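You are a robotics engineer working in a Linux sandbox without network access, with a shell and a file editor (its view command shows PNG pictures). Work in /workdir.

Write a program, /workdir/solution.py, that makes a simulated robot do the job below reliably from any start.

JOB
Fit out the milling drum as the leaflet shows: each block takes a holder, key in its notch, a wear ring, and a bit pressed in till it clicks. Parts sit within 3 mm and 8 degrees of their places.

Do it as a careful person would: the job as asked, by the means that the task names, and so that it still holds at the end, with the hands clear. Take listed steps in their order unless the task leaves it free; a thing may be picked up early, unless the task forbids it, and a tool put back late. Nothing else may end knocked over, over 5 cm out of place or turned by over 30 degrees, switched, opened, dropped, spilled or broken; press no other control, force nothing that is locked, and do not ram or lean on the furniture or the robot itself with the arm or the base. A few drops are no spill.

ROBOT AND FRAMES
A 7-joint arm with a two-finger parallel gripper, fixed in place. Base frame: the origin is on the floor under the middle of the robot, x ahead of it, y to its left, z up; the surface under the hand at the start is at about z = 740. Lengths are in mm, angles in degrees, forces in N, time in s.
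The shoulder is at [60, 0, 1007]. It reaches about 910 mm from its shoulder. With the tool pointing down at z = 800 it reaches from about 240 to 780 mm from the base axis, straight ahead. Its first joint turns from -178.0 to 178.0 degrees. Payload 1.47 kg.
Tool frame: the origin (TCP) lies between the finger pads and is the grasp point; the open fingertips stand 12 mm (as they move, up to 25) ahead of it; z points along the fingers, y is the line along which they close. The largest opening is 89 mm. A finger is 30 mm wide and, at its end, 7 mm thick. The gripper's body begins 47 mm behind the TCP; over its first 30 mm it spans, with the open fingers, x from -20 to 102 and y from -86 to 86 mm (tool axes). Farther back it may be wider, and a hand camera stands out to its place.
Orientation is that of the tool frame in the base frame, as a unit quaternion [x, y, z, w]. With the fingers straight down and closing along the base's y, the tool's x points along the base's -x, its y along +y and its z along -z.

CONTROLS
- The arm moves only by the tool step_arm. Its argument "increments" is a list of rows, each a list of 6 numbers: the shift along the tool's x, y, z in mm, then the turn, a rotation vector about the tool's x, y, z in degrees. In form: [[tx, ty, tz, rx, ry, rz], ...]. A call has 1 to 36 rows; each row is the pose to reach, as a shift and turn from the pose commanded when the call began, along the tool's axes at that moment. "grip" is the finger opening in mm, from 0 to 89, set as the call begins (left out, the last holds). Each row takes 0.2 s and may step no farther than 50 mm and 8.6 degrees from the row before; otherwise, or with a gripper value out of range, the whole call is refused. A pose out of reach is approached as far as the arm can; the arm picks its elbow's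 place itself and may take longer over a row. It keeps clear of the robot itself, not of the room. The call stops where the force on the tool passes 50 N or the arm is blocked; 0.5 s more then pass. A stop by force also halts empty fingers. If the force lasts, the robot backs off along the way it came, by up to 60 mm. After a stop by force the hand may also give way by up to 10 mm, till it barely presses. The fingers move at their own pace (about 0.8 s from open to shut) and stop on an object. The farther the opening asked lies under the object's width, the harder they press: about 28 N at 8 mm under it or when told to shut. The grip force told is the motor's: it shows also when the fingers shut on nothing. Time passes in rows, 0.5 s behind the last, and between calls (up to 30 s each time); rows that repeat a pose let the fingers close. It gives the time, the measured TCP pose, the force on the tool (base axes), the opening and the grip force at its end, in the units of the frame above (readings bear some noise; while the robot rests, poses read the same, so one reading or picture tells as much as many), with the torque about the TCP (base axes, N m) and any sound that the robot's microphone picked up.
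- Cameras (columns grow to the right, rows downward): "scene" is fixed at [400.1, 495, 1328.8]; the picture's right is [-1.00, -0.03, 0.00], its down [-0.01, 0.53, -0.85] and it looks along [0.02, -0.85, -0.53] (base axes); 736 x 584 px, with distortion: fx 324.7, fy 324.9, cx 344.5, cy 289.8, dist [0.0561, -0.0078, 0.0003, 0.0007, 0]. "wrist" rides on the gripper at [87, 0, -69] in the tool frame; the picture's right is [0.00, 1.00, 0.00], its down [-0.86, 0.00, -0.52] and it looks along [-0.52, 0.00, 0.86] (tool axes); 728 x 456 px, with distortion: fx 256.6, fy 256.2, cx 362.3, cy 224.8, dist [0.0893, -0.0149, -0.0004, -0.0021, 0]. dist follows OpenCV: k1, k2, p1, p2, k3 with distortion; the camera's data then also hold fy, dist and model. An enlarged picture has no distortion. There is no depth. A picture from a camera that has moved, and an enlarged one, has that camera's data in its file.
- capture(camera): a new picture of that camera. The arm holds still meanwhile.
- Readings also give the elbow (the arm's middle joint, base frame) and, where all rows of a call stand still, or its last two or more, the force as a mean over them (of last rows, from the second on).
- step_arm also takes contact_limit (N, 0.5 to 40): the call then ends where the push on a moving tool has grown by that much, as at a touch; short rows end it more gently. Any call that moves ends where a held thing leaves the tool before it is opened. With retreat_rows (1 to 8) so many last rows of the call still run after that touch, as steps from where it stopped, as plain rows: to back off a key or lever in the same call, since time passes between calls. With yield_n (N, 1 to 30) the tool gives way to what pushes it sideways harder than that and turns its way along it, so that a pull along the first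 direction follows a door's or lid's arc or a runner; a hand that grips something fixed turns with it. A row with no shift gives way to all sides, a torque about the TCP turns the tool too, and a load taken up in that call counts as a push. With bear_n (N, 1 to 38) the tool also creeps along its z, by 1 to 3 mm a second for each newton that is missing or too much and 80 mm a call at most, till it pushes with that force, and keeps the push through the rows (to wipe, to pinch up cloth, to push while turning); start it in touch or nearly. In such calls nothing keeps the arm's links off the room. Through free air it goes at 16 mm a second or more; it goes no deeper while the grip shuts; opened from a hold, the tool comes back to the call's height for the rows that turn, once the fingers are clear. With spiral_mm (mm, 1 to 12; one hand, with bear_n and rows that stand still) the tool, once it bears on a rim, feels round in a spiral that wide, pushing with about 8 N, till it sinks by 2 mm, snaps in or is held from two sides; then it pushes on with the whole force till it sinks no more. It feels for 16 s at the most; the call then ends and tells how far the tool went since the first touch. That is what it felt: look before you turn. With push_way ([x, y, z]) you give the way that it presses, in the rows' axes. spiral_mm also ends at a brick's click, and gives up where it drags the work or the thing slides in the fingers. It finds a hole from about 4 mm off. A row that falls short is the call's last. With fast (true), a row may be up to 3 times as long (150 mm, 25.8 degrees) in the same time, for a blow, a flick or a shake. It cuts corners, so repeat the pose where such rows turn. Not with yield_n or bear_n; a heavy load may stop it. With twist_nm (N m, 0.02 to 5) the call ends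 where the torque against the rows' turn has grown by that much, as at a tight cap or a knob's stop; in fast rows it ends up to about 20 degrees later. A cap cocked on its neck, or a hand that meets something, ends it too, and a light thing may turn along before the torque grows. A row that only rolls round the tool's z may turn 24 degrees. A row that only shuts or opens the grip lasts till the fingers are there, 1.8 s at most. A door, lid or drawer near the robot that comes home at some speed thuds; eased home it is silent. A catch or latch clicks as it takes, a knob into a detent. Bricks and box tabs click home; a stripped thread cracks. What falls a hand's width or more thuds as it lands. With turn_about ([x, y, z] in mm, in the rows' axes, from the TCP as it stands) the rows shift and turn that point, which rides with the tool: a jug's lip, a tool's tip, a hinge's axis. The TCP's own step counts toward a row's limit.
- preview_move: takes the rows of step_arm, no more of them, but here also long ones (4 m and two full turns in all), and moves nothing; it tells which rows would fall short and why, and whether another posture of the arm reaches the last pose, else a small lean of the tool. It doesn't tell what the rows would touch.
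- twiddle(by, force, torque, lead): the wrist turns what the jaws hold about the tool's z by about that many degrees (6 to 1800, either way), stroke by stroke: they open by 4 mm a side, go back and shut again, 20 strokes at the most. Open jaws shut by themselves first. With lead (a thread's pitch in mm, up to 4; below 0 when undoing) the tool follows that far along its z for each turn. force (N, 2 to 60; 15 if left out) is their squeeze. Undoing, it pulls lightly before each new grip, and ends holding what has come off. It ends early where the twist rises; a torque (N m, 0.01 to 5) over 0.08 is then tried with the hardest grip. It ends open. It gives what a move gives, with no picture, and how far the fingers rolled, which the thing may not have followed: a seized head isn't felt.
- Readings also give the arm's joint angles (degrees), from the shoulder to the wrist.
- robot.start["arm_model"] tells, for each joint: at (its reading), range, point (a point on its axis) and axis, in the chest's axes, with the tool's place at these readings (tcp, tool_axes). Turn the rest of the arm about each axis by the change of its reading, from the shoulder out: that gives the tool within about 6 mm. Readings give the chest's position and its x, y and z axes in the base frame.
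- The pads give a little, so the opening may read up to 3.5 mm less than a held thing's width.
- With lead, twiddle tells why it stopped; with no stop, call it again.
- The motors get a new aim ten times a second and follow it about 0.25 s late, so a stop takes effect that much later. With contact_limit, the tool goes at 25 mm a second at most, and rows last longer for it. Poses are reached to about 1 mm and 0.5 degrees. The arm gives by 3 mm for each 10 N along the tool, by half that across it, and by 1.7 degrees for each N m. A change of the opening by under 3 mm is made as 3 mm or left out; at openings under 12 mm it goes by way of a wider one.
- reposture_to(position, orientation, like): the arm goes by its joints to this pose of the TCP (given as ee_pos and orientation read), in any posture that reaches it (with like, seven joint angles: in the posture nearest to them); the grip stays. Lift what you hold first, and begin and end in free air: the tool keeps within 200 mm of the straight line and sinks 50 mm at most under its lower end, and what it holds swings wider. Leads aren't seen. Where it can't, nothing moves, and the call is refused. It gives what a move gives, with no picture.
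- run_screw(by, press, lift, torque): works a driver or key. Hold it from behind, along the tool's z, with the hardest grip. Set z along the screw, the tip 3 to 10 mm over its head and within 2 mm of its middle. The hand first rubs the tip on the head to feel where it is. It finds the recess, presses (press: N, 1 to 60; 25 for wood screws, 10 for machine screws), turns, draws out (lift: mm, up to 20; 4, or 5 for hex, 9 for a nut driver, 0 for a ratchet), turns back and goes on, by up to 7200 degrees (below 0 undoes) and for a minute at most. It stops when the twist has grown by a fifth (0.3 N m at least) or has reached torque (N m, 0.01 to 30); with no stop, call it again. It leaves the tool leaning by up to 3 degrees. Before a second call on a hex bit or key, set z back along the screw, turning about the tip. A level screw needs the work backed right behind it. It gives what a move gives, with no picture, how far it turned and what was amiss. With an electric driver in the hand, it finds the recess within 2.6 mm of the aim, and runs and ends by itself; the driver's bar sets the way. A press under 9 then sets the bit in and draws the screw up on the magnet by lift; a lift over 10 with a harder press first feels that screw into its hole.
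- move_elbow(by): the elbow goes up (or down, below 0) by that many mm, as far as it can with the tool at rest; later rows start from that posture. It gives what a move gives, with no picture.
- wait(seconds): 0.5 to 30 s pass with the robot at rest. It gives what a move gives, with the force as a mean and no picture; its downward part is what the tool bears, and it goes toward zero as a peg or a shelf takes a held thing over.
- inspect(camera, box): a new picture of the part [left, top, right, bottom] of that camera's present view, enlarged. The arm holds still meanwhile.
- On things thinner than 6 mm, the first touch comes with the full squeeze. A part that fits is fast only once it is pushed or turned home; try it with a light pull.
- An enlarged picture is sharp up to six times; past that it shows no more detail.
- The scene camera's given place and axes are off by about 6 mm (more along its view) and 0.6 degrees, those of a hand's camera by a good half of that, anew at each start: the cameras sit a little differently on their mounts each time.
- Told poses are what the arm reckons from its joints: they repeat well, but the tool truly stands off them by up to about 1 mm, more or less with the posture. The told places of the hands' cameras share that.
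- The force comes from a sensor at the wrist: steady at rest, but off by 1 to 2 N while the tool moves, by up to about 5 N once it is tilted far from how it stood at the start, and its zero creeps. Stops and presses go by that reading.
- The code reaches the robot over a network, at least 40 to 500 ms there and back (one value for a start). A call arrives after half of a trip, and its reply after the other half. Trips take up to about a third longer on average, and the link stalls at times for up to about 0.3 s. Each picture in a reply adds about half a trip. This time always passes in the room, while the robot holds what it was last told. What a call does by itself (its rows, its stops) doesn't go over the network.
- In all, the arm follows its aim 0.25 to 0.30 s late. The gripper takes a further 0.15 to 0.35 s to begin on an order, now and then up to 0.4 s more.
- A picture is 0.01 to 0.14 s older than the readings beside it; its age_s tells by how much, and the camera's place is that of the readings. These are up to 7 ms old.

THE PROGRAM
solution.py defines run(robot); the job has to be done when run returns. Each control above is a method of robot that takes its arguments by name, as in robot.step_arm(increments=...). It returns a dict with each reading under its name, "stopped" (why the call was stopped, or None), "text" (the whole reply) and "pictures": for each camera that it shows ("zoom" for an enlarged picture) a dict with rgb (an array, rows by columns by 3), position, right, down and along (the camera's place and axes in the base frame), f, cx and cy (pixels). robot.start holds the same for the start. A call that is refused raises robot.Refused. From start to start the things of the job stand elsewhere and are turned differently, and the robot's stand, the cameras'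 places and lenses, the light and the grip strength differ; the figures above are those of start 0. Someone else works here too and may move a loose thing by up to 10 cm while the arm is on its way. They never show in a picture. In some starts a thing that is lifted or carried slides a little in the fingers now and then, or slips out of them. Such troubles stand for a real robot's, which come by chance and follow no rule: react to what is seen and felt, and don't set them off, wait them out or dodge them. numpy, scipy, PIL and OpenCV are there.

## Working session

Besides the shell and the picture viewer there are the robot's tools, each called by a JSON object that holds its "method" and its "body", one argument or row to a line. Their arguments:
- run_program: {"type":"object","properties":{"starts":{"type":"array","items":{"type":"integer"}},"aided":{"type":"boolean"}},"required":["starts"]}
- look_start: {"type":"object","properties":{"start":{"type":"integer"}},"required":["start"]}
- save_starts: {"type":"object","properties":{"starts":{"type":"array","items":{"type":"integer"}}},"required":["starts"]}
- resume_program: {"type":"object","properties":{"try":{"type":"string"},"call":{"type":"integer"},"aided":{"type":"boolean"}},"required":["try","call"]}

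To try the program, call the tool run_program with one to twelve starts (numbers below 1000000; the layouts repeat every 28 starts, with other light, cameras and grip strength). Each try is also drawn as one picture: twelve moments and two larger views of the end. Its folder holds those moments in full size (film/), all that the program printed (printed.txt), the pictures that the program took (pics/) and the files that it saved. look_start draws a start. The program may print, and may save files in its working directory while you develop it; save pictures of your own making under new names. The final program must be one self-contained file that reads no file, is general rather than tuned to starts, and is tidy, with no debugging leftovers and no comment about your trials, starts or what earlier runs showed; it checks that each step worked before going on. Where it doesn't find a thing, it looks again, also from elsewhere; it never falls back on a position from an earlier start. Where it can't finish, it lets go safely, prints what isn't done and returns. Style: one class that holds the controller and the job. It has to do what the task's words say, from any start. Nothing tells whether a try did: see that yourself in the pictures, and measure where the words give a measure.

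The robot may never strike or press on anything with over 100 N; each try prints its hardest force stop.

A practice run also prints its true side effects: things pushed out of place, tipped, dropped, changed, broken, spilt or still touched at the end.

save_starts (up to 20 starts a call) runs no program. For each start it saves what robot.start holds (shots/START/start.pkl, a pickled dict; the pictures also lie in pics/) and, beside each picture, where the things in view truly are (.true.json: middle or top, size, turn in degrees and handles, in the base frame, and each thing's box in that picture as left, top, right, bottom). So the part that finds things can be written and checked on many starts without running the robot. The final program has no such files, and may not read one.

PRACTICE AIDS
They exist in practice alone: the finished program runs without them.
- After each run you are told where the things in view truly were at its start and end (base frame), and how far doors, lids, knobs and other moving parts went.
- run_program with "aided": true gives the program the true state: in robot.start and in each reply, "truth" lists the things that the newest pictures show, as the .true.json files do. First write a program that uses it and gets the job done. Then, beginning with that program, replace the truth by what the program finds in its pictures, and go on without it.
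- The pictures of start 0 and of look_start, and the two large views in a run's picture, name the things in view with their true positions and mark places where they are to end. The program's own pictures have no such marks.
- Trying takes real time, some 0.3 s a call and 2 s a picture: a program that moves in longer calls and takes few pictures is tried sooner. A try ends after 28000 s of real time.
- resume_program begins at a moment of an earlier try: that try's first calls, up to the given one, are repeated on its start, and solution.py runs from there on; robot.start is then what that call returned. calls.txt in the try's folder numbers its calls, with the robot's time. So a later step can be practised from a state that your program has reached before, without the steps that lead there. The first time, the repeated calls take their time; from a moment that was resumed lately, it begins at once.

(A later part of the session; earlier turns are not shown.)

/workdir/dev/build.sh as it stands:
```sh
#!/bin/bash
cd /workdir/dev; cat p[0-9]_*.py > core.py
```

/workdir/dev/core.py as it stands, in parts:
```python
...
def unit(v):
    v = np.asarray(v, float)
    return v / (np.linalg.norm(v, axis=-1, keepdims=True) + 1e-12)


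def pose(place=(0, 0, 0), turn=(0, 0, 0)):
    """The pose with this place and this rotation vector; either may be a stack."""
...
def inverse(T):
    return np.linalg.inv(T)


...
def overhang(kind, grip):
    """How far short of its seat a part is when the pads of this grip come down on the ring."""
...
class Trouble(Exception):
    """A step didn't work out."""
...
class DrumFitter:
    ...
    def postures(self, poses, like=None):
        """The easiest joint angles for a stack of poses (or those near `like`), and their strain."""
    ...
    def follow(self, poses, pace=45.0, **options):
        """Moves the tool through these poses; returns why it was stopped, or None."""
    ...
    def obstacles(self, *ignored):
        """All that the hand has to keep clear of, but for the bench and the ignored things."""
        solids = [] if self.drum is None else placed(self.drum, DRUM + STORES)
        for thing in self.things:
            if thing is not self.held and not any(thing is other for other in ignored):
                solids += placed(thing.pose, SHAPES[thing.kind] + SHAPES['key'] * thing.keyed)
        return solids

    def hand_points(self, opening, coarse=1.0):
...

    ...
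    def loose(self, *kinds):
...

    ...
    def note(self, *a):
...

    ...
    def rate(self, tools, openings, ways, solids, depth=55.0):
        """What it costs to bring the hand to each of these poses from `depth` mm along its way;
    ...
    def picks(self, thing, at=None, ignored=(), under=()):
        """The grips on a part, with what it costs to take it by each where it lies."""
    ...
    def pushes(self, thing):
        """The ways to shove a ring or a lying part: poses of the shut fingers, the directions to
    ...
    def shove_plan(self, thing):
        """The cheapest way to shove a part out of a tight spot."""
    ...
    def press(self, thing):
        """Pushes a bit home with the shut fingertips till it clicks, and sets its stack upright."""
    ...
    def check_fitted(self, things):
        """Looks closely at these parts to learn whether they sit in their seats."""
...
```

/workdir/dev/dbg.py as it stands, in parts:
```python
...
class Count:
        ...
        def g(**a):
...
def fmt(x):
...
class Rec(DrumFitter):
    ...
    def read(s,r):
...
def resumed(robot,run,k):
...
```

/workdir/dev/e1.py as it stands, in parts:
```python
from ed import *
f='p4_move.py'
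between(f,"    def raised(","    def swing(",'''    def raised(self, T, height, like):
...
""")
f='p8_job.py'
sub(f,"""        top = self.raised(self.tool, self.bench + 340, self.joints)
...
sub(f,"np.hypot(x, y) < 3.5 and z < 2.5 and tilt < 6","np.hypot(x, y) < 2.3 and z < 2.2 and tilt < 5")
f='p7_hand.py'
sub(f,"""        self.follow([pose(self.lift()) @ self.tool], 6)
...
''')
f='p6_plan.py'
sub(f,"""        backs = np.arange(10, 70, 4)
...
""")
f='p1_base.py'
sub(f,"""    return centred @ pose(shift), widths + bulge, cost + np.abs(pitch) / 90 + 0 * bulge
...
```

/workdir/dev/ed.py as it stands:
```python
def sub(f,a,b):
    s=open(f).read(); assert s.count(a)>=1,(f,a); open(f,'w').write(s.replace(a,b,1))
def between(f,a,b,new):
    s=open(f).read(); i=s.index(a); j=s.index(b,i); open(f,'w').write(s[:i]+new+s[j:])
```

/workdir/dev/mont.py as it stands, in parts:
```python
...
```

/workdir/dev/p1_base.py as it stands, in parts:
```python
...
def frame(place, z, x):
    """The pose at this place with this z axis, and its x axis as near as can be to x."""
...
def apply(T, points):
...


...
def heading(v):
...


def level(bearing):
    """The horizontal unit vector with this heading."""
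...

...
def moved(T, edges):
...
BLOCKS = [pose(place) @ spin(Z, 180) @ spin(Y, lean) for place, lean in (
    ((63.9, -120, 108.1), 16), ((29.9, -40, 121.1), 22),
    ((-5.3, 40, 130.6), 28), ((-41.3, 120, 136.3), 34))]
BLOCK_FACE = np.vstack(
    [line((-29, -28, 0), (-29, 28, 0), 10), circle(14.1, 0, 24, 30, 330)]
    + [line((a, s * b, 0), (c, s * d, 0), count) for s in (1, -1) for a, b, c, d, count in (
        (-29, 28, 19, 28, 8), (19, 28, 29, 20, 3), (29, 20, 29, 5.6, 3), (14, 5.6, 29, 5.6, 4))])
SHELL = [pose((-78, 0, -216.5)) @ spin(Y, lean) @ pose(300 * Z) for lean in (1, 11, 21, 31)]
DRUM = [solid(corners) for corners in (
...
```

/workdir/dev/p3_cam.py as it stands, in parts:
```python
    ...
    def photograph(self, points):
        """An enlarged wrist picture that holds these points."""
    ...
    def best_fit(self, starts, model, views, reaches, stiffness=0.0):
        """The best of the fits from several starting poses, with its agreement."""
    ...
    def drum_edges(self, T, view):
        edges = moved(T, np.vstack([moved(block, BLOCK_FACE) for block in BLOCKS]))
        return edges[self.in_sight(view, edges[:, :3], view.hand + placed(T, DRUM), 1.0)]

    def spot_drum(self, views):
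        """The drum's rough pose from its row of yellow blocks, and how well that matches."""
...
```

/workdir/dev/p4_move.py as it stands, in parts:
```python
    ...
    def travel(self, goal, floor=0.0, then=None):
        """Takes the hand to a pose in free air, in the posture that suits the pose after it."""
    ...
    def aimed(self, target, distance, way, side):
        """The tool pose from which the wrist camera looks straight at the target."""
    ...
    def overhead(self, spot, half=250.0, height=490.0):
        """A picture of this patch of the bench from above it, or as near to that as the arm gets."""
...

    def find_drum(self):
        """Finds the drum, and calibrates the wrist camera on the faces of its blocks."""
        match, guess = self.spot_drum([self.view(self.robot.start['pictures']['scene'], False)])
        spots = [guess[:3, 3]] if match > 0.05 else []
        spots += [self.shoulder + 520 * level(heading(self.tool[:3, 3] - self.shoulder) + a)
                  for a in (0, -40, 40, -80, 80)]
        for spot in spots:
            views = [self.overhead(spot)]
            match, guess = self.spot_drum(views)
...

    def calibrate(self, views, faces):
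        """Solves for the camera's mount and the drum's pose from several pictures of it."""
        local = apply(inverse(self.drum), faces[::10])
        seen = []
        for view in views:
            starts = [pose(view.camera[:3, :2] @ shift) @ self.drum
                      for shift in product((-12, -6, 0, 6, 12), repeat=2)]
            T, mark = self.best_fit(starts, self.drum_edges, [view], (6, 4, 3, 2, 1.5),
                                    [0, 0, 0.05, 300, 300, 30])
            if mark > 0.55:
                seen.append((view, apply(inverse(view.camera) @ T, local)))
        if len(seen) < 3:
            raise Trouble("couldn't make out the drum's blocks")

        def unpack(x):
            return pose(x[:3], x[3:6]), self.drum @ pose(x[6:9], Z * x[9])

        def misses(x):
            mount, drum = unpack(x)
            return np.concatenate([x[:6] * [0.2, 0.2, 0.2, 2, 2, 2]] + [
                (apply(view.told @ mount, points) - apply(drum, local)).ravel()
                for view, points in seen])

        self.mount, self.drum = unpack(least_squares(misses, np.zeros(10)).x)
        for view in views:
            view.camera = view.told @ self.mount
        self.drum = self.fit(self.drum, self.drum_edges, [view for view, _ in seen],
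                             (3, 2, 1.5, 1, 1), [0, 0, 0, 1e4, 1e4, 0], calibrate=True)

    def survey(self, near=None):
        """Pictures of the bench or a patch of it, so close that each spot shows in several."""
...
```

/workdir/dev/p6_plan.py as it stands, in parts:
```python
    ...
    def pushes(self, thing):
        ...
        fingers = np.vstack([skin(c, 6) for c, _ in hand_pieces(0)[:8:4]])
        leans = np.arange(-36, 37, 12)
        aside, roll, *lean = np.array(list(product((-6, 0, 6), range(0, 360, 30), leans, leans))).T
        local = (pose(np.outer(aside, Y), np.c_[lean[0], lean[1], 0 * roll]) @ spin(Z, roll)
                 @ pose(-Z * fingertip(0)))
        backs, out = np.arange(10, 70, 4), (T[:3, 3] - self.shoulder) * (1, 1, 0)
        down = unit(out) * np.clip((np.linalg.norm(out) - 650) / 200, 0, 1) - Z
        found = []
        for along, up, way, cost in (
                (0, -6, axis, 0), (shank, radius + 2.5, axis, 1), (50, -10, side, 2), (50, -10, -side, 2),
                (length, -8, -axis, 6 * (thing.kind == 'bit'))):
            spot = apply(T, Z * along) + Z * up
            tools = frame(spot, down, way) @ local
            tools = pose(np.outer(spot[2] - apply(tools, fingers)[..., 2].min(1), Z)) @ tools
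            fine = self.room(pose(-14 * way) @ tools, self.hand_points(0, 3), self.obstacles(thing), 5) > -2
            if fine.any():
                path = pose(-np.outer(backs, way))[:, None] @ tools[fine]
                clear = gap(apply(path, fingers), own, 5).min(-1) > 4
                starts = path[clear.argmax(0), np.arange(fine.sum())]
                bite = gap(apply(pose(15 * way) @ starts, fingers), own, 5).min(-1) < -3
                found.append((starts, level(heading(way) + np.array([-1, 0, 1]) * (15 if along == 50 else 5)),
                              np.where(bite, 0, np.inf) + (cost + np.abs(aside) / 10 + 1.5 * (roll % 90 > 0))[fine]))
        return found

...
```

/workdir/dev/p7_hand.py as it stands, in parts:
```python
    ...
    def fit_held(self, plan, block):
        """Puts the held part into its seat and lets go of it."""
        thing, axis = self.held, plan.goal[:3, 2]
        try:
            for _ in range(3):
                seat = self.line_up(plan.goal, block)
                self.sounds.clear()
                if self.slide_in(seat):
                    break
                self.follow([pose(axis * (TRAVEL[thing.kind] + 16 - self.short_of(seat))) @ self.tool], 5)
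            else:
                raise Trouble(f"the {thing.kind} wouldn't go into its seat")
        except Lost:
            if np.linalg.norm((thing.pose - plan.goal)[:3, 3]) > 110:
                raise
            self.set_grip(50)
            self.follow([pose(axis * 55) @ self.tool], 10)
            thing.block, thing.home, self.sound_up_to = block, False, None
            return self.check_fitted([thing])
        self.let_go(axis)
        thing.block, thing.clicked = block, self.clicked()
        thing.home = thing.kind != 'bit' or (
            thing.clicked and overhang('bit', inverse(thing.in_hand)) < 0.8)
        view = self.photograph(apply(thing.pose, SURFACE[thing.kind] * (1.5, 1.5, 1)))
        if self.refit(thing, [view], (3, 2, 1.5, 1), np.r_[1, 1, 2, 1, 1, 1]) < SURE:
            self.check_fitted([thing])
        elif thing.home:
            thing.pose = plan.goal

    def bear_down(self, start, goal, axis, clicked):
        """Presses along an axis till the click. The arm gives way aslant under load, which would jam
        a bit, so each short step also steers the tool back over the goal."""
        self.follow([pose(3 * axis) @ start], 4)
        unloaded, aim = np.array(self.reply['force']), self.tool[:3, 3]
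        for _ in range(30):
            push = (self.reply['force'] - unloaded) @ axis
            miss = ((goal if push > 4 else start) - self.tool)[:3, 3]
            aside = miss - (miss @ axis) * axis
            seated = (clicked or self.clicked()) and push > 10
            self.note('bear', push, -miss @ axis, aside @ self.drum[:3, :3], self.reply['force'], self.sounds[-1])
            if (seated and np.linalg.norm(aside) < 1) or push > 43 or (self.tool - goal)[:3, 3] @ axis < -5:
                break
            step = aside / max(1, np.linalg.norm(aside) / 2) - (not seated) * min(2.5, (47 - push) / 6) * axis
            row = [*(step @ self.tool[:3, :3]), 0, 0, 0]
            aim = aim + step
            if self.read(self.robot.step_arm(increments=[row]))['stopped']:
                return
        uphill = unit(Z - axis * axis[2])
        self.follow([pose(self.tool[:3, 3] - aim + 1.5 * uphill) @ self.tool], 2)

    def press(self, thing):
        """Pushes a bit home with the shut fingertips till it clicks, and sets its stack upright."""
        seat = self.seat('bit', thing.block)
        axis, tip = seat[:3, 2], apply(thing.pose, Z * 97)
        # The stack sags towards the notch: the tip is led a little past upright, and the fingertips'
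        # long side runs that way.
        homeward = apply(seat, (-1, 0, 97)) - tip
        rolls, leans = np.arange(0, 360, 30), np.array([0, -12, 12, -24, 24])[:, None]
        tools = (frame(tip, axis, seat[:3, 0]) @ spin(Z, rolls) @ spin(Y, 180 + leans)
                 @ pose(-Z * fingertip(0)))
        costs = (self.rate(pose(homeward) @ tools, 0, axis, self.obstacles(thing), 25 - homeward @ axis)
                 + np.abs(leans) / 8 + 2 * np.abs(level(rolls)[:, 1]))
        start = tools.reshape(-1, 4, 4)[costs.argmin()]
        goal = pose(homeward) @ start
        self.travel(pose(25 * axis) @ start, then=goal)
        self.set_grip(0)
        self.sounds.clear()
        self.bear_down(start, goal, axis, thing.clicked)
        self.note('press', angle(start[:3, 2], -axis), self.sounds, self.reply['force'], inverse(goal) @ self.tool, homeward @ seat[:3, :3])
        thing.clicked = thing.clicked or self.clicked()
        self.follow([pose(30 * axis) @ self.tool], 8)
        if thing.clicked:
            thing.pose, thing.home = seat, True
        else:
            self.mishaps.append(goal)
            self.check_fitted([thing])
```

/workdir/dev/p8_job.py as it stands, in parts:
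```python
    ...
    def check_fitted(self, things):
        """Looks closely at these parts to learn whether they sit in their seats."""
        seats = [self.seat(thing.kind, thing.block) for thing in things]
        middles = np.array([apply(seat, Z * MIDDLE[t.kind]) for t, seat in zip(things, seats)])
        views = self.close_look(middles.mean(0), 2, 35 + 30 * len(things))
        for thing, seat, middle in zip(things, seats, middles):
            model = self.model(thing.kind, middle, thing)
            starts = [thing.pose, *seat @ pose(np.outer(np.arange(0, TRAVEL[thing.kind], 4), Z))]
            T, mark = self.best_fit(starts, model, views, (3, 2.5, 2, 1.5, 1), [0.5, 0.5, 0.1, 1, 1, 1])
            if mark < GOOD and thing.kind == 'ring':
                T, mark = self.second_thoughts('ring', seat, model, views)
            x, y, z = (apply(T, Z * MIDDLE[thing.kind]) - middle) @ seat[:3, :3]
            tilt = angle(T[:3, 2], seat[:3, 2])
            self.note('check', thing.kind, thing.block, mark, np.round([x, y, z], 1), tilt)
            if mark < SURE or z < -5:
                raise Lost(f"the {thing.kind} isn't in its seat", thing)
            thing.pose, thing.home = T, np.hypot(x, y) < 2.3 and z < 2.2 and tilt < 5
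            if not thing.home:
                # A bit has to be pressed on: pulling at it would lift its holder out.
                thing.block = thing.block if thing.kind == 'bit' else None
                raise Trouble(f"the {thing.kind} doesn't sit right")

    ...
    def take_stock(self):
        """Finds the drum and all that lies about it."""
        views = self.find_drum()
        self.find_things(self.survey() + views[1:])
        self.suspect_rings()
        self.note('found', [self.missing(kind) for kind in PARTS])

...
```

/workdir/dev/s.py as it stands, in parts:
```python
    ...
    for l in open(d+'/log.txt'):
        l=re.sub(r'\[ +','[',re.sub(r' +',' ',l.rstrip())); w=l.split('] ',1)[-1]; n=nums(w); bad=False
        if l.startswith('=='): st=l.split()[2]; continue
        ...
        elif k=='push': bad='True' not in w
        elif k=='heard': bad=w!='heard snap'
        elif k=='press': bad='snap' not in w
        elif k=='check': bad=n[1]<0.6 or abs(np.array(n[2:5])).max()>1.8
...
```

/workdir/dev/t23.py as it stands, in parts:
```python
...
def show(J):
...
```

```bash
cd /workdir; sed -n '/362 v81/,+10p' runs/027_start21/log.txt | cut -c1-150; sed -n 360,372p runs/027_start21/calls.txt
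cat > solution.py <<'E'
import sys; sys.path.insert(0,'/workdir/dev')
from dbg import *
def run(robot):
    J=resumed(robot,'027_start21',82)
    t=[t for t in J.things if t.kind=='bit' and t.block==1][0]
    J.press(t)
    with suppress(Trouble): J.check_fitted([t])
    print(open('log.txt').read())
E
```

```text
[362 v81] push [ 0.6 -4.2 10. ][-2.8 -0.4 -0.1] 9.75 [-4.5, 0.2, 9.3] False
[365 v82] refit bit 0.69 [ 0.3 -0.3  0.5][ 0.4  0.3 -0. ]
== state 365 bit 1 t=732
[368 v82] press 12.00 [''] [-0.3, 0.0, 1.7] [  1.6   0.7 -12. ][0.2 0.1 0.1] [ -0.35  -0.76 -10.46]
[370] heard snap
[370] STOP stopped in row 21: the force on the tool passed its limit at 50 N (the readings are from after the stop); the 
[370 v82] press 0.94 ['', '', 'snap'] [0.4, 0.0, 0.3] [ 1.3  0.2 -0.9][-0.1 -0.1 -0. ] [ -0.35  -0.76 -10.46]
== state 371 bit 2 t=750
[378 v84] refit bit 0.79 [-0.2  0.  -0.8][-0.1  0.2 -0. ]
== state 378 bit 2 t=765
[378 v84] plan fit bit at [ 250. -124.  758.] tilt 90 cost 4.1 pitch 90 w38 goal [483. 141. 877.] 0.9
360 719.0 s step_arm
361 723.4 s step_arm
362 728.0 s step_arm
363 729.8 s step_arm
364 731.8 s step_arm
365 732.0 s inspect
366 734.3 s reposture_to
367 736.3 s step_arm
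368 742.5 s step_arm
369 743.6 s step_arm
370 748.4 s step_arm
371 750.0 s step_arm
372 758.5 s reposture_to
```

{"method": "resume_program", "body": {
  "try": "027_start21",
  "call": 365
}}

```text
start 21: the program ran to its end; ended at 756 s after 18 calls; force stops 0; side effects: none; picture: runs/031_start21/film.png
truly, at the start (base frame, mm): bit holder middle [597.0, 425.0, 781.0], turned 14.0 degrees; wear ring middle [330.0, -275.0, 745.0], turned 66.0 degrees; bit holder middle [628.0, 261.0, 781.0], turned -153.0 degrees; wear ring middle [374.0, -178.0, 745.0], turned 93.0 degrees; bit holder middle [283.0, 224.0, 781.0], turned -170.0 degrees; wear ring middle [412.0, -366.0, 745.0], turned 47.0 degrees; bit holder middle [494.0, 559.0, 781.0], turned -96.0 degrees; wear ring middle [332.0, -73.0, 745.0], turned -159.0 degrees; cutter bit middle [359.0, 22.0, 759.0], turned 83.0 degrees; cutter bit middle [643.0, -239.0, 759.0], turned 15.0 degrees; cutter bit middle [310.0, -166.0, 759.0], turned -79.0 degrees; cutter bit middle [298.0, -114.0, 759.0], turned 102.0 degrees; bit block middle [541.0, -196.0, 760.0], turned -112.0 degrees
truly, at the end (base frame, mm): bit holder middle [480.0, 140.0, 874.0], turned -90.0 degrees; wear ring middle [502.0, 60.0, 903.0], turned 53.0 degrees; bit holder middle [551.0, -20.0, 853.0], turned -90.0 degrees; wear ring middle [542.0, -20.0, 892.0], turned 123.0 degrees; bit holder middle [516.0, 60.0, 865.0], turned -91.0 degrees; wear ring middle [462.0, 140.0, 911.0], turned 172.0 degrees; bit holder middle [443.0, 220.0, 879.0], turned -90.0 degrees; wear ring middle [422.0, 220.0, 914.0], turned -59.0 degrees; cutter bit middle [359.0, 22.0, 759.0], turned 83.0 degrees; cutter bit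 middle [540.0, -20.0, 902.0], turned -56.0 degrees; cutter bit middle [499.0, 60.0, 913.0], turned 131.0 degrees; cutter bit middle [298.0, -114.0, 759.0], turned 102.0 degrees; bit block middle [541.0, -196.0, 760.0], turned -112.0 degrees; leaflet middle [851.0, 148.0, 873.0], turned -86.0 degrees; holder block middle [460.0, 435.0, 758.0], turned -90.0 degrees
[3 v0] bear 0.00 3.31 [-0.12 -0.66 -0.05] [0.3, 0.1, 0.3] 
[4 v0] bear 3.38 2.62 [-0.47  0.14 -0.19] [-1.8, 0.8, 3.1] 
[5 v0] bear 7.97 12.34 [ 0.19 -0.24  0.08] [-4.9, 0.2, 6.8] 
[6 v0] bear 12.99 12.27 [ 0.02 -0.34  0.01] [-7.4, -0.3, 11.2] 
[7 v0] bear 15.76 11.06 [-0.03 -0.14 -0.01] [-10.1, -0.8, 13.1] 
[8 v0] bear 16.17 9.59 [-0.18 -0.04 -0.07] [-10.2, 0.0, 13.5] 
[9 v0] bear 16.32 6.68 [-0.19 -0.14 -0.07] [-10.6, -0.3, 13.5] 
[10] heard snap
[10 v0] bear 10.98 0.88 [ 0.38 -0.24  0.16] [-5.5, 0.3, 9.8] snap
[11 v0] press 0.00 ['', '', '', '', '', '', '', 'snap', ''] [-0.3, 0.4, 1.0] [ 0.5 -0.1 -0.7][-0.  -0.1  0. ] [-0.86  0.38 -9.89]
[18 v2] check bit 1 0.75 [ 0.4  0.6 -0.2] 0.78
```

```bash
cd /workdir/dev; cat > e2.py <<'E'
from ed import *
between('p7_hand.py','    def bear_down(','    def press(','''    def bear_down(self, start, goal, axis, clicked):
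        """Presses along an axis till the click. A side load would jam a bit, and the arm gives way
        aslant, so each short step also steers: till the click by the load, then over the goal."""
        self.follow([pose(3 * axis) @ start], 4)
        unloaded, aim, relief = np.array(self.reply['force']), self.tool[:3, 3], 0
        for _ in range(30):
            load, clicked = self.reply['force'] - unloaded, clicked or self.clicked()
            push, short = load @ axis, (self.tool - goal)[:3, 3] @ axis
            relief = 0 if clicked else relief + (load - push * axis) / 8
            miss = ((goal if push > 4 else start) - self.tool)[:3, 3] + relief
            aside = miss - (miss @ axis) * axis
            seated = clicked and push > 10
            self.note('bear', push, short, aside @ self.drum[:3, :3], (load - push * axis) @ self.drum[:3, :3], self.sounds[-1])
            if (seated and np.linalg.norm(aside) < 1) or push > 43 or short < -5:
                break
            step = aside / max(1, np.linalg.norm(aside) / 2)
            step -= 0 if seated else axis * min(2.5, (47 - push) / 6)
            aim = aim + step
            if self.read(self.robot.step_arm(increments=[[*step @ self.tool[:3, :3], 0, 0, 0]]))['stopped']:
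                return
        uphill = unit(Z - axis * axis[2])
        self.follow([pose(self.tool[:3, 3] - aim + 1.5 * uphill) @ self.tool], 2)

''')
sub('p7_hand.py',"""        thing.home = thing.kind != 'bit' or (
            thing.clicked and overhang('bit', inverse(thing.in_hand)) < 0.8)
""","""        thing.home = thing.kind != 'bit'
""")
sub('p8_job.py',"np.hypot(x, y) < 2.3","np.hypot(x, y) < 2.6")
sub('s.py',"        elif k=='heard'","        elif k=='bear': bad=n[0]>25\n        elif k=='heard'")
sub('s.py',"bad='snap' not in w","bad=False")
E
python3 e2.py; ./build.sh
```

```text
(no output)
```

{"method": "resume_program", "body": {
  "try": "027_start21",
  "call": 365
}}

```text
start 21: the program ran to its end; ended at 758 s after 20 calls; force stops 0; side effects: none; picture: runs/032_start21/film.png
truly, at the start (base frame, mm): bit holder middle [597.0, 425.0, 781.0], turned 14.0 degrees; wear ring middle [330.0, -275.0, 745.0], turned 66.0 degrees; bit holder middle [628.0, 261.0, 781.0], turned -153.0 degrees; wear ring middle [374.0, -178.0, 745.0], turned 93.0 degrees; bit holder middle [283.0, 224.0, 781.0], turned -170.0 degrees; wear ring middle [412.0, -366.0, 745.0], turned 47.0 degrees; bit holder middle [494.0, 559.0, 781.0], turned -96.0 degrees; wear ring middle [332.0, -73.0, 745.0], turned -159.0 degrees; cutter bit middle [359.0, 22.0, 759.0], turned 83.0 degrees; cutter bit middle [643.0, -239.0, 759.0], turned 15.0 degrees; cutter bit middle [310.0, -166.0, 759.0], turned -79.0 degrees; cutter bit middle [298.0, -114.0, 759.0], turned 102.0 degrees; bit block middle [541.0, -196.0, 760.0], turned -112.0 degrees
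truly, at the end (base frame, mm): bit holder middle [480.0, 140.0, 874.0], turned -90.0 degrees; wear ring middle [502.0, 60.0, 903.0], turned 53.0 degrees; bit holder middle [551.0, -20.0, 853.0], turned -90.0 degrees; wear ring middle [542.0, -20.0, 892.0], turned 123.0 degrees; bit holder middle [516.0, 60.0, 865.0], turned -91.0 degrees; wear ring middle [462.0, 140.0, 911.0], turned 172.0 degrees; bit holder middle [443.0, 220.0, 879.0], turned -90.0 degrees; wear ring middle [422.0, 220.0, 914.0], turned -59.0 degrees; cutter bit middle [359.0, 22.0, 759.0], turned 83.0 degrees; cutter bit middle [540.0, -20.0, 902.0], turned -56.0 degrees; cutter bit middle [499.0, 60.0, 912.0], turned 131.0 degrees; cutter bit middle [298.0, -114.0, 759.0], turned 102.0 degrees; bit block middle [541.0, -196.0, 760.0], turned -112.0 degrees; leaflet middle [851.0, 148.0, 873.0], turned -86.0 degrees; holder block middle [460.0, 435.0, 758.0], turned -90.0 degrees
[3 v0] bear 0.00 12.40 [ 0.77 -0.56  0.31] [0. 0. 0.] 
[4 v0] bear 4.22 12.55 [0.23 0.01 0.09] [-1.52  0.4  -0.61] 
[5 v0] bear 9.19 12.43 [-0.56 -0.   -0.23] [-4.26 -0.1  -1.72] 
[6 v0] bear 14.19 12.36 [-1.37 -0.08 -0.55] [-5.09 -0.6  -2.05] 
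[7 v0] bear 8.58 8.05 [-0.97 -0.4  -0.39] [-0.89 -0.2  -0.36] 
[8 v0] bear 8.79 5.73 [-0.18 -0.03 -0.07] [-0.61 -0.2  -0.25] 
[9 v0] bear 8.79 2.73 [-0.23 -0.05 -0.09] [-0.61 -0.2  -0.25] 
[10] heard snap
[10 v0] bear 9.86 0.67 [ 1.87 -0.34  0.75] [-0.61  0.   -0.24] snap
[11 v0] bear 16.57 0.63 [ 1.78 -0.24  0.72] [-6.09 -0.4  -2.46] 
[12 v0] bear 17.33 0.81 [-0.29 -0.34 -0.12] [-7.11 -0.4  -2.87] 
[13 v0] press 0.00 ['', '', '', '', '', '', '', 'snap', '', '', ''] [0.0, 0.1, 0.6] [ 2.2 -0.1 -0.4][ 0.   0.  -0.1] [-0.86  0.38 -9.89]
[20 v2] check bit 1 0.75 [ 0.8  0.6 -0.7] 0.42
```

```bash
cd /workdir/dev; cat > e2.py <<'E'
from ed import *
between('p4_move.py','    def find_drum(self):','    def calibrate(','''    def unfold(self):
        """Brings the elbow up and forward, from where the arm is free to go anywhere."""
        out = unit((self.tool[:3, 3] - self.shoulder) * (1, 1, 0))
        height = self.bench + 380
        with suppress(Trouble):
            self.travel(frame(self.shoulder * (1, 1, 0) + 460 * out + Z * height, -Z, out), height)

    def place_drum(self, spot):
        """Fits the drum's pose in a picture of this spot; returns that picture if it shows there."""
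        view = self.overhead(spot)
        match, guess = self.spot_drum([view])
        if match > 0.2:
            starts = [guess @ pose((x, y, 0), Z * yaw)
                      for x, y, yaw in product((-10, 0, 10), (-10, 0, 10), (-4, 0, 4))]
            T, mark = self.best_fit(starts, self.drum_edges, [view], (10, 7, 5, 4, 3),
                                    [0, 0, 0.05, 1e4, 1e4, 0])
            if mark > 0.55:
                self.drum = T
                return view
        raise Trouble("the drum isn't there")

    def find_drum(self):
        """Finds the drum and calibrates the wrist camera on it; returns the pictures taken."""
        match, guess = self.spot_drum([self.view(self.robot.start['pictures']['scene'], False)])
        spots = [guess[:3, 3]] if match > 0.05 else []
        spots += [self.shoulder + 520 * level(heading(self.tool[:3, 3] - self.shoulder) + a)
                  for a in (0, -40, 40, -80, 80)]
        for spot in spots:
            self.unfold()
            with suppress(Trouble):
                views = [self.place_drum(spot)]
                views += self.views_of_blocks()
                self.calibrate(views)
                self.bench = self.drum[2, 3]
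                return views[1:]
        raise Trouble("didn't find the drum")

    def views_of_blocks(self):
        """Pictures of the blocks' faces, with the hand turned another way for each."""
        faces = apply(self.drum, FACES[:, :3])
        middle, axes, views = faces.mean(0), self.drum[:3, :3], []
        for way, side in (((0.6, 0, -1), X), ((0.2, 0.15, -1), Y), ((0, 0, -1), X),
                          ((0.2, -0.15, -1), -Y)):
            poses = np.array([self.aimed(middle, distance, axes @ way, axes @ side)
                              for distance in range(300, 460, 20)])
            usable = np.isfinite(self.postures(poses)[1]) & (poses[:, 2, 3] > self.bench + 315)
            if usable.any():
                with suppress(Trouble):
                    self.travel(poses[usable.argmax()], self.bench + 315)
                    views.append(self.photograph(middle + 1.1 * (faces - middle)))
        return views

''')
sub('p4_move.py',"def calibrate(self, views, faces):","def calibrate(self, views):")
sub('p4_move.py',"        local = apply(inverse(self.drum), faces[::10])\n        seen = []\n","        local, seen = FACES[::10, :3], []\n")
sub('p3_cam.py',"moved(T, np.vstack([moved(block, BLOCK_FACE) for block in BLOCKS]))","moved(T, FACES)")
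sub('p1_base.py',"SHELL = [","FACES = np.vstack([moved(block, BLOCK_FACE) for block in BLOCKS])\nSHELL = [")
sub('p8_job.py',"self.survey() + views[1:]","self.survey() + views")
E
python3 e2.py; ./build.sh; python3 s.py 027 23 | tail -30 | cut -c1-170; ls ../runs/027_start23/ | tr '\n' ' ' | cut -c1-1500
```

```text
   ( 226 [226 v60] plan fit ring at [770. -278. 740.] tilt 0 cost 2.1 pitch -15 w44 goal [564. 139. 907.] 0.9 )
[239 v62] seat 0.69 [0.8 0.5 -0. ][-0. 0. 0.] 64
   ( 253 [253 v65] plan fit ring at [486. -345. 740.] tilt 2 cost 0.7 pitch 0 w44 goal [524. 219. 911.] 0.8 )
[264 v67] seat 0.62 [0.4 0.2 -0. ][-0. 0. 0.] 73
   ( 292 [292 v74] plan fit bit at [456. -260. 759.] tilt 90 cost 4.2 pitch 75 w38 goal [652. -20. 856.] 1.0 )
[303 v76] seat 0.66 [-0.3 0.2 -0.2][-0. -0. -0.] 119
[306 v76] push [0.3 1.1 3. ][0.5 0.1 0.2] 3.66 [-0.7, 0.7, 9.1] False
[323 v79] plan shift bit at [548. -235. 759.] tilt 89 cost 8.1 pitch -75 w38 goal [512. -445. 759.] 0.0
[331 v81] in hand 0.81 [1.3 -0.7 4. ][0.1 1.8 -0. ]
[333 v81] lowered [-1.5 0.3 -5.6][0.1 -0. -0.2] stopped in row 9: the force on the tool changed by as much a
[345 v83] refit bit 0.33 [0.2 -3.5 -2.6][-4.5 -1. 0. ]
[345 v83] second thoughts 0.81 [8. -0.3 -3.6][0.1 0.5 155.3]
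   ( 345 [345 v83] plan fit bit at [504. -447. 759.] tilt 90 cost 2.2 pitch 60 w38 goal [616. 60. 868.] 0.9 )
[358 v85] seat 0.75 [-0.4 0.3 -0.1][-0. -0. 0.] 115
[361 v85] push [-0.6 1. 1.8][0.6 0.2 0.1] 3.60 [-5.5, 0.0, 10.5] False
[380 v88] plan shift bit at [612. -254. 760.] tilt 90 cost 6.7 pitch -90 w38 goal [513. -425. 759.] 0.0
[389 v90] in hand 0.83 [0.8 -0.9 2.6][-0.1 3.6 -0. ]
[391 v90] lowered [-0.6 0.5 -5.3][-0.1 -0.2 0.2] stopped in row 8: the force on the tool changed by as much a
   ( 403 [403 v92] plan fit bit at [515. -428. 759.] tilt 90 cost 2.3 pitch 60 w38 goal [580. 139. 877.] 0.9 )
[416 v94] seat 0.72 [0.1 -0.3 -0.1][0. -0. -0.] 118
[419 v94] push [-0.7 -0.8 3.4][-1.1 0.3 -0.1] 4.64 [-9.2, -0.5, 7.7] False
[429 v95] !!! found no way to take a bit
[439 v99] !!! found no way to take a bit
[447 v103] !!! found no way to take a bit
[455 v107] !!! found no way to take a bit
[463 v111] !!! found no way to take a bit
[471 v115] !!! found no way to take a bit
[479 v119] !!! found no way to take a bit
[487 v123] !!! found no way to take a bit
[495 v127] !!! found no way to take a bit
calls.txt film film.png log.txt pics printed.txt show022.png show029.png show036.png show043.png show052.png show057.png show062.png show067.png show076.png show081.png show085.png show090.png show094.png solution.py v001.pkl v002.pkl v003.pkl v004.pkl v005.pkl v006.pkl v007.pkl v008.pkl v009.pkl v010.pkl v011.pkl v012.pkl v013.pkl v014.pkl v015.pkl v016.pkl v017.pkl v018.pkl v019.pkl v020.pkl v021.pkl v022.pkl v023.pkl v024.pkl v025.pkl v026.pkl v027.pkl v028.pkl v029.pkl v030.pkl v031.pkl v032.pkl v033.pkl v034.pkl v035.pkl v036.pkl v037.pkl v038.pkl v039.pkl v040.pkl v041.pkl v042.pkl v043.pkl v044.pkl v045.pkl v046.pkl v047.pkl v048.pkl v049.pkl v050.pkl v051.pkl v052.pkl v053.pkl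 v054.pkl v055.pkl v056.pkl v057.pkl v058.pkl v059.pkl v060.pkl v061.pkl v062.pkl v063.pkl v064.pkl v065.pkl v066.pkl v067.pkl v068.pkl v069.pkl v070.pkl v071.pkl v072.pkl v073.pkl v074.pkl v075.pkl v076.pkl v077.pkl v078.pkl v079.pkl v080.pkl v081.pkl v082.pkl v083.pkl v084.pkl v085.pkl v086.pkl v087.pkl v088.pkl v089.pkl v090.pkl v091.pkl v092.pkl v093.pkl v094.pkl v095.pkl v096.pkl v097.pkl v098.pkl v099.pkl v100.pkl v101.pkl v102.pkl v103.pkl v104.pkl v105.pkl v106.pkl v107.pkl v108.pkl v109.pkl v110.pkl v111.pkl v112.pkl v113.pkl v114.pkl v115.pkl v116.pkl v117.pkl v118.pkl v119.pkl v120.pkl v121.pkl v122.pkl v123.pkl v124.pkl v125.pkl v126.pkl v127.pkl v128.pkl v129.pkl v130.pkl v131.pkl v132.pkl v133.pkl v134.pkl v135.pkl 
```

View /workdir/runs/027_start23/film.png

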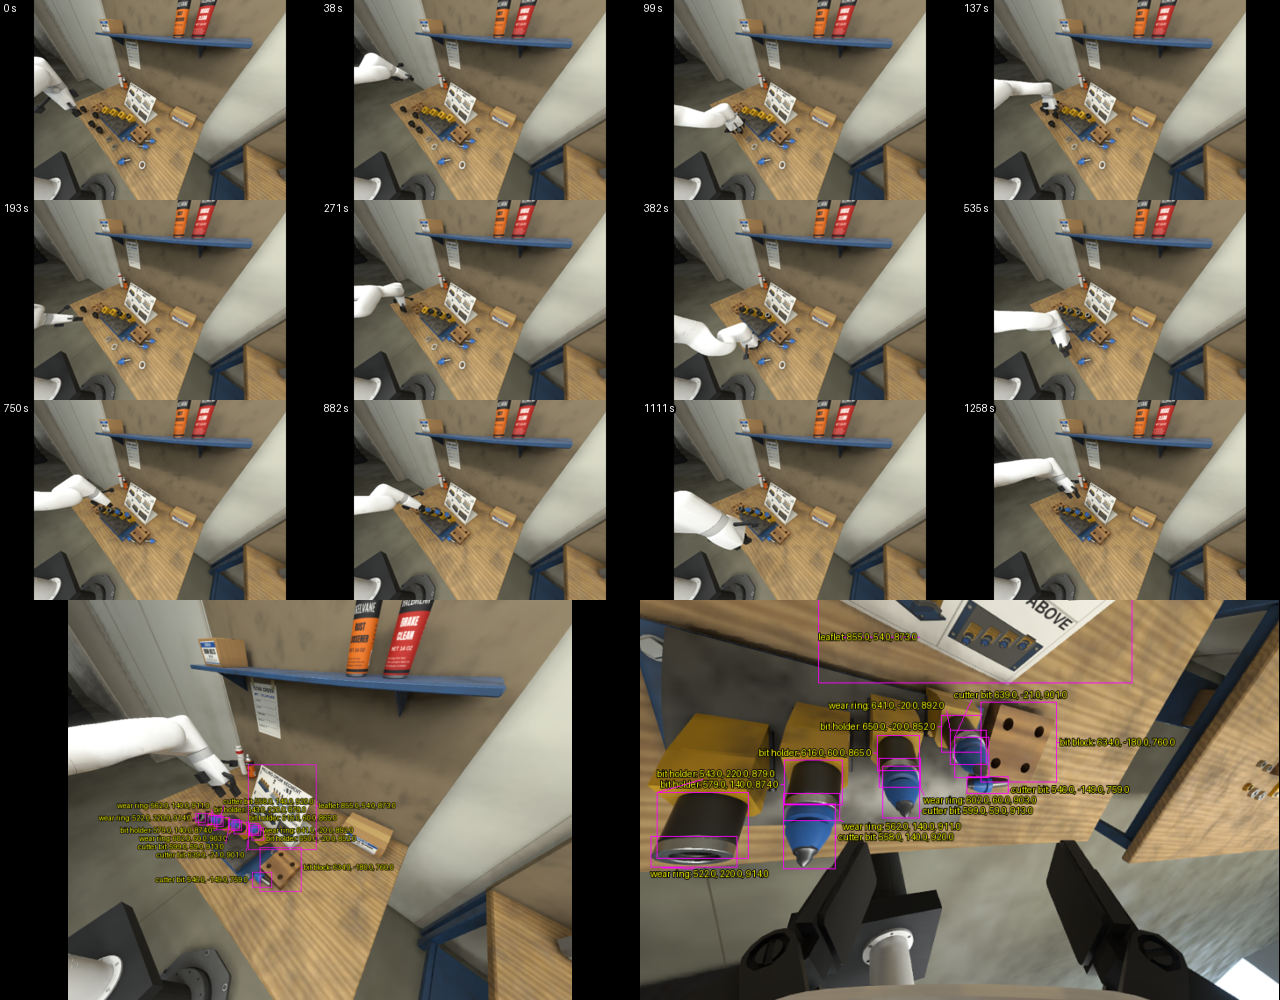

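```bash
cd /workdir/dev; cat vv.py; python3 vv.py ../runs/027_start23 2 0.9 96 97 98 99; cat > t32.py <<'E'
from t23 import *
J,vs=load('027_start23',[100])
show(J)
b=J.loose('bit')[0]
print(b.pose, J.drum)
for t in J.loose('bit stand'): print(t.pose)
t0=time.time()
p=J.picks(b); print(np.isfinite(p[2]).sum())
solids=J.obstacles(b)
for tools,ways,uns in J.pushes(b):
    first=J.rate(tools,0,Z,J.obstacles())+uns
    print(len(tools),ways[1].round(2),np.isfinite(first).sum(),first.min())
print(J.shove_plan(b), time.time()-t0)
E
python3 t32.py
```

```text
"""vv.py RUNDIR ncol scale n... : montage of recorded views"""
import sys,pickle,cv2,os
sys.path.insert(0,'/workdir/dev')
from mont import mont
D=sys.argv[1]; D=D if D.startswith('/') else '/workdir/runs/'+D; ims=[]
for n in sys.argv[4:]:
    n=int(n); f=f'{D}/show{n:03d}.png'
    im=cv2.imread(f)[...,::-1].copy() if os.path.exists(f) else cv2.imdecode(pickle.load(open(f'{D}/v{n:03d}.pkl','rb'))['png'],1)
    s=float(sys.argv[3]); im=cv2.resize(im,None,fx=s,fy=s,interpolation=cv2.INTER_AREA); cv2.putText(im,str(n),(5,22),0,0.7,(255,0,255),2); ims.append(im)
mont(ims,int(sys.argv[2]),'/workdir/view/a.png')
leaflet None [759.  66. 740.] 0
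holder stand None [558. 434. 740.] 0
bit stand None [ 632. -180.  740.] 0
bit 2 [554. 139. 926.] 28
bit 0 [636. -20. 908.] 16
bit 1 [596.  59. 919.] 22
holder 0 [650. -20. 862.] 16
holder 2 [576. 140. 884.] 28
holder 1 [613.  61. 874.] 22
holder 3 [539. 220. 888.] 33
ring 0 [642. -20. 893.] 16
ring 1 [602.  59. 904.] 22
ring 3 [521. 220. 914.] 34
ring 2 [561. 140. 912.] 28Traceback (most recent call last):
  File "/workdir/dev/t32.py", line 4, in <module>
    b=J.loose('bit')[0]
      ~~~~~~~~~~~~~~^^^
IndexError: list index out of range
```

View /workdir/view/a.png

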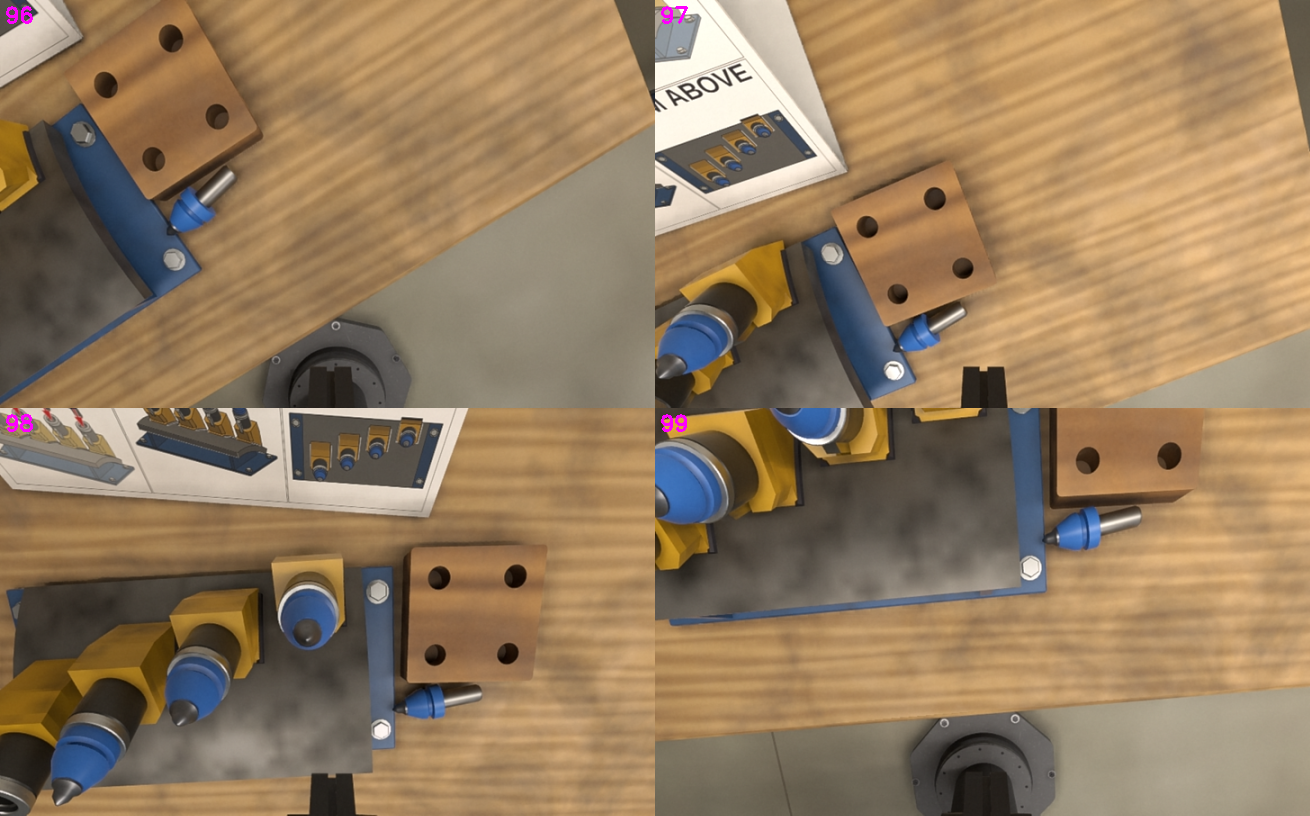

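```bash
cd /workdir/dev; sed -i 's/\[100\]/[95]/; /^show(J)/d' t32.py; python3 t32.py; ls cache | tr '\n' ' '; cat cover.py
```

```text
[[   0.97    0.2    -0.15  551.01]
 [   0.15    0.03    0.99 -197.66]
 [   0.21   -0.98    0.    758.45]
 [   0.      0.      0.      1.  ]] [[  1.    -0.01   0.   589.22]
 [  0.01   1.     0.    99.46]
 [ -0.    -0.     1.   739.76]
 [  0.     0.     0.     1.  ]]
[[   0.04   -1.      0.    631.52]
 [   1.      0.04    0.   -180.49]
 [  -0.      0.      1.    739.76]
 [   0.      0.      0.      1.  ]]
0
513 [-0.15  0.99  0.  ] 158 0.9627267547936679
1493 [-0.15  0.99  0.  ] 142 1.4086327679371555
127 [-0.99 -0.15 -0.  ] 0 inf
1251 [0.99 0.15 0.  ] 813 2.243935056329347
393 [ 0.15 -0.99 -0.  ] 0 inf
namespace(cost=inf, thing=None, act=None) 81.00233244895935
0.pkl 11.pkl 12.pkl 13.pkl 15.pkl 18.pkl 19.pkl 20.pkl 27.pkl 3.pkl 5.pkl 9.pkl bad1_104.pkl k0.pkl k11.pkl k12.pkl k13.pkl k15.pkl k18.pkl k19.pkl k20.pkl k27.pkl k3.pkl k5.pkl k9.pkl """random placements: cover.py seed count"""
import os; os.environ['OMP_NUM_THREADS']=os.environ['OPENBLAS_NUM_THREADS']='1'
from off import *
from dbg import fmt
seed=int(sys.argv[1]); rng=np.random.default_rng(seed)
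S=[('023_start6',749),('023_start2',494),('023_start31',534),('022_start27',352)]
for it in range(int(sys.argv[2])):
    run,call=S[rng.integers(4)]; J=state(run,call); J.mishaps=[]; kind=PARTS[rng.integers(3)]
    J.forget(*J.loose(*PARTS),*[t for t in J.things if t.block==3 and PARTS.index(t.kind)>=PARTS.index(kind)],*[t for t in J.things if t.block is not None and PARTS.index(t.kind)>PARTS.index(kind)])
    while True:
        x,y,a=rng.uniform(-200,260),rng.uniform(-450,450),rng.uniform(0,360); spot=apply(J.drum,[x,y,0])
        if kind=='ring': T=pose(spot)
        else: T=frame(spot+Z*PROFILES[kind][1][0][0],level(a),Z)@spin(Z,rng.uniform(-130,130))@pose(-50*Z)
        g=gap(apply(T,np.vstack([SURFACE[kind],EDGES[kind][:,:3]]+[KEY]*(kind=='holder'))),J.obstacles(),60).min()
        if 0.5<g<30 and np.linalg.norm((spot-J.shoulder)[:2])<800: break
    t=J.add(kind,T); t.keyed=kind=='holder'; t.examined=True; res=[]; t0=time.time(); T0=t.pose
    for k in range(4):
        try: p=J.choose(kind,3)
        except Trouble: res.append('NONE'); break
        res.append(f'{p.act}:{p.cost:.0f}')
        if p.act!='shove': break
        t.pose=pose(p.way*p.length)@t.pose
    if res[-1][:3] in('NON','sho'): pickle.dump((J.__dict__|dict(robot=None),T0),open(f'cache/bad{seed}_{it}.pkl','wb'))
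    print(f'{seed}_{it}',run,kind,np.round([x,y,heading(apply(inverse(J.drum)@T0,Z)-apply(inverse(J.drum)@T0,0*Z)),g,np.linalg.norm((spot-J.shoulder)[:2])]),*res,round(time.time()-t0),flush=True)
```

```bash
cd /workdir/dev; cat > t33.py <<'E'
from t23 import *
J,vs=load('027_start23',[95])
b=J.loose('bit')[0]
P=J.pushes(b)
tools,ways,uns=P[-1]
print(np.isfinite(uns).sum())
r=J.rate(tools,0,Z,J.obstacles()); print(np.isfinite(r).sum())
r=J.rate(tools,0,Z,J.obstacles(b)); print(np.isfinite(r).sum())
pts=J.hand_points(0); w=apply(tools,pts); g=gap(w,J.obstacles(b),16)
print(np.sort(g.min(1))[::-1][:40].round(1))
k=g.min(1).argmax(); print(apply(inverse(J.drum),w[k,g[k].argmin()]),pts[g[k].argmin()])
print(apply(inverse(J.drum)@b.pose,[0*Z,97*Z]))
E
python3 t33.py
```

```text
328
2
5
[1.1 1.1 1.1 1.1 1.1 1.1 1.1 1.1 1.1 1.1 1.1 1.1 1.1 1.1 1.1 1.1 1.1 1.1 1.1 1.1 1.1 1.1 1.1 1.1 1.1 1.1 1.1 1.1 1.1 1.1 1.1 1.1 1.1 1.1 1.1 1.1 1.1 1.1 1.1 1.1]
[ -37.85 -186.55   11.09] [-15.5    7.5   24.22]
[[ -39.76 -296.92   18.69]
 [ -53.78 -200.93   19.09]]
```

```bash
cd /workdir/dev; cat > e2.py <<'E'
from ed import *
sub('p6_plan.py',"""        for along, up, way, cost in (
                (0, -6, axis, 0), (shank, radius + 2.5, axis, 1), (50, -10, side, 2), (50, -10, -side, 2),
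                (length, -8, -axis, 6 * (thing.kind == 'bit'))):
""","""        # Each push: where along the part, how far over its axis the fingers end, its way and its cost.
        lengthwise = [(0, -6, axis, 0), (shank, radius + 2.5, axis, 1),
                      (length, -4, -axis, 6 * (thing.kind == 'bit'))]
        sideways = [(along, up, sign * side, cost) for sign in (1, -1)
                    for along, up, cost in ((50, -10, 2), (10, -5, 5), (length - 8, -4, 5))]
        for along, up, way, cost in lengthwise + sideways:
""")
sub('p6_plan.py',"(15 if along == 50 else 5)","(5 if abs(way @ axis) > 0.5 else 15)")
E
python3 e2.py; ./build.sh; cat > t32.py <<'E'
from t23 import *
import cProfile,pstats
J,vs=load('027_start23',[95])
b=J.loose('bit')[0]
pr=cProfile.Profile(); pr.enable()
p=J.shove_plan(b)
pr.disable(); pstats.Stats(pr).sort_stats('cumtime').print_stats(12)
print(dbg.fmt(p), (b.pose@p.grip)[:3], apply(inverse(b.pose)@b.pose@p.grip,Z*24))
E
python3 t32.py | cut -c1-150
```

```text
         3545318 function calls in 76.923 seconds

   Ordered by: cumulative time
   List reduced from 205 to 12 due to restriction <12>

   ncalls  tottime  percall  cumtime  percall filename:lineno(function)
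        1    0.012    0.012   76.923   76.923 /workdir/dev/core.py:1466(shove_plan)
      261   27.185    0.104   65.603    0.251 /workdir/dev/core.py:109(gap)
       50    0.288    0.006   59.281    1.186 /workdir/dev/core.py:1255(rate)
   104469   37.879    0.000   37.879    0.000 {method 'reduce' of 'numpy.ufunc' objects}
     6747    0.042    0.000   31.792    0.005 {method 'all' of 'numpy.ndarray' objects}
        6    0.006    0.001   27.493    4.582 /workdir/dev/core.py:1316(picks)
       18    0.006    0.000   27.426    1.524 /workdir/dev/core.py:1293(rate_grips)
        1    0.028    0.028   11.384   11.384 /workdir/dev/core.py:1422(pushes)
       30    0.037    0.001   10.491    0.350 /workdir/dev/core.py:687(room)
      100    0.016    0.000    8.197    0.082 /workdir/dev/core.py:439(postures)
      176    0.790    0.004    7.971    0.045 /workdir/dev/core.py:412(solve)

Traceback (most recent call last):
  File "/workdir/dev/t32.py", line 8, in <module>
    print(dbg.fmt(p), (b.pose@p.grip)[:3], apply(inverse(b.pose)@b.pose@p.grip,Z*24))
          ~~~~~~~^^^
  File "/workdir/dev/dbg.py", line 16, in fmt
    d=-x.grip[2,:3]; t=x.thing
       ^^^^^^
AttributeError: 'types.SimpleNamespace' object has no attribute 'grip'
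```

```bash
cd /workdir/dev; cat > e2.py <<'E'
from ed import *
between('p1_base.py',"    flat = points.reshape(-1, 3)\n    out = np.full(len(flat), float(most))","    return out.reshape(points.shape[:-1])",'''    flat = np.ascontiguousarray(points.reshape(-1, 3).T, np.float32)
    out = np.full(flat.shape[1], most, np.float32)
    low, high = flat.min(1), flat.max(1)
    for s in solids:
        a, b = np.float32([s.corners.min(0) - most, s.corners.max(0) + most])
        if (a < high).all() and (b > low).all():
            near = np.flatnonzero(((flat > a[:, None]) & (flat < b[:, None])).all(0))
            planes = np.float32(s.planes)
            out[near] = np.minimum(out[near], (planes[:, :3] @ flat[:, near] + planes[:, 3:]).max(0))
''')
E
python3 e2.py; ./build.sh; cat > t33.py <<'E'
from t23 import *
J,vs=load('027_start23',[95])
b=J.loose('bit')[0]
t0=time.time()
for tools,ways,uns in J.pushes(b):
    r=J.rate(tools,0,Z,J.obstacles()); f=r+uns
    print(len(tools),ways[1].round(2),np.isfinite(uns).sum(),np.isfinite(r).sum(),np.isfinite(f).sum(),f.min(),time.time()-t0)
    if np.isfinite(f.min()): print('    ',apply(inverse(J.drum)@tools[f.argmin()],Z*24))
E
python3 t33.py
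```

```text
513 [-0.15  0.99  0.  ] 397 233 158 0.9627267842604006 1.858015537261963
     [ -42.6  -319.61   19.05]
1493 [-0.15  0.99  0.  ] 220 877 142 1.4086328201275709 2.8731064796447754
     [ -44.14 -267.24   34.51]
469 [ 0.15 -0.99 -0.  ] 380 24 18 6.974193762386151 3.101379871368408
     [ -56.48 -183.26   27.85]
127 [-0.99 -0.15 -0.  ] 104 0 0 inf 3.191328525543213
669 [-0.99 -0.15 -0.  ] 540 5 5 7.918849740536629 3.514796018600464
     [ -31.72 -199.73   15.28]
1251 [0.99 0.15 0.  ] 1125 910 813 2.2439354300352305 4.5423595905303955
     [ -84.71 -252.99   19.57]
1485 [0.99 0.15 0.  ] 1322 1171 1023 5.250599588959602 5.69727635383606
     [ -63.1  -290.26   21.3 ]
871 [0.99 0.15 0.  ] 663 592 459 5.244713223412934 6.327264785766602
     [ -86.25 -213.89   19.64]
```

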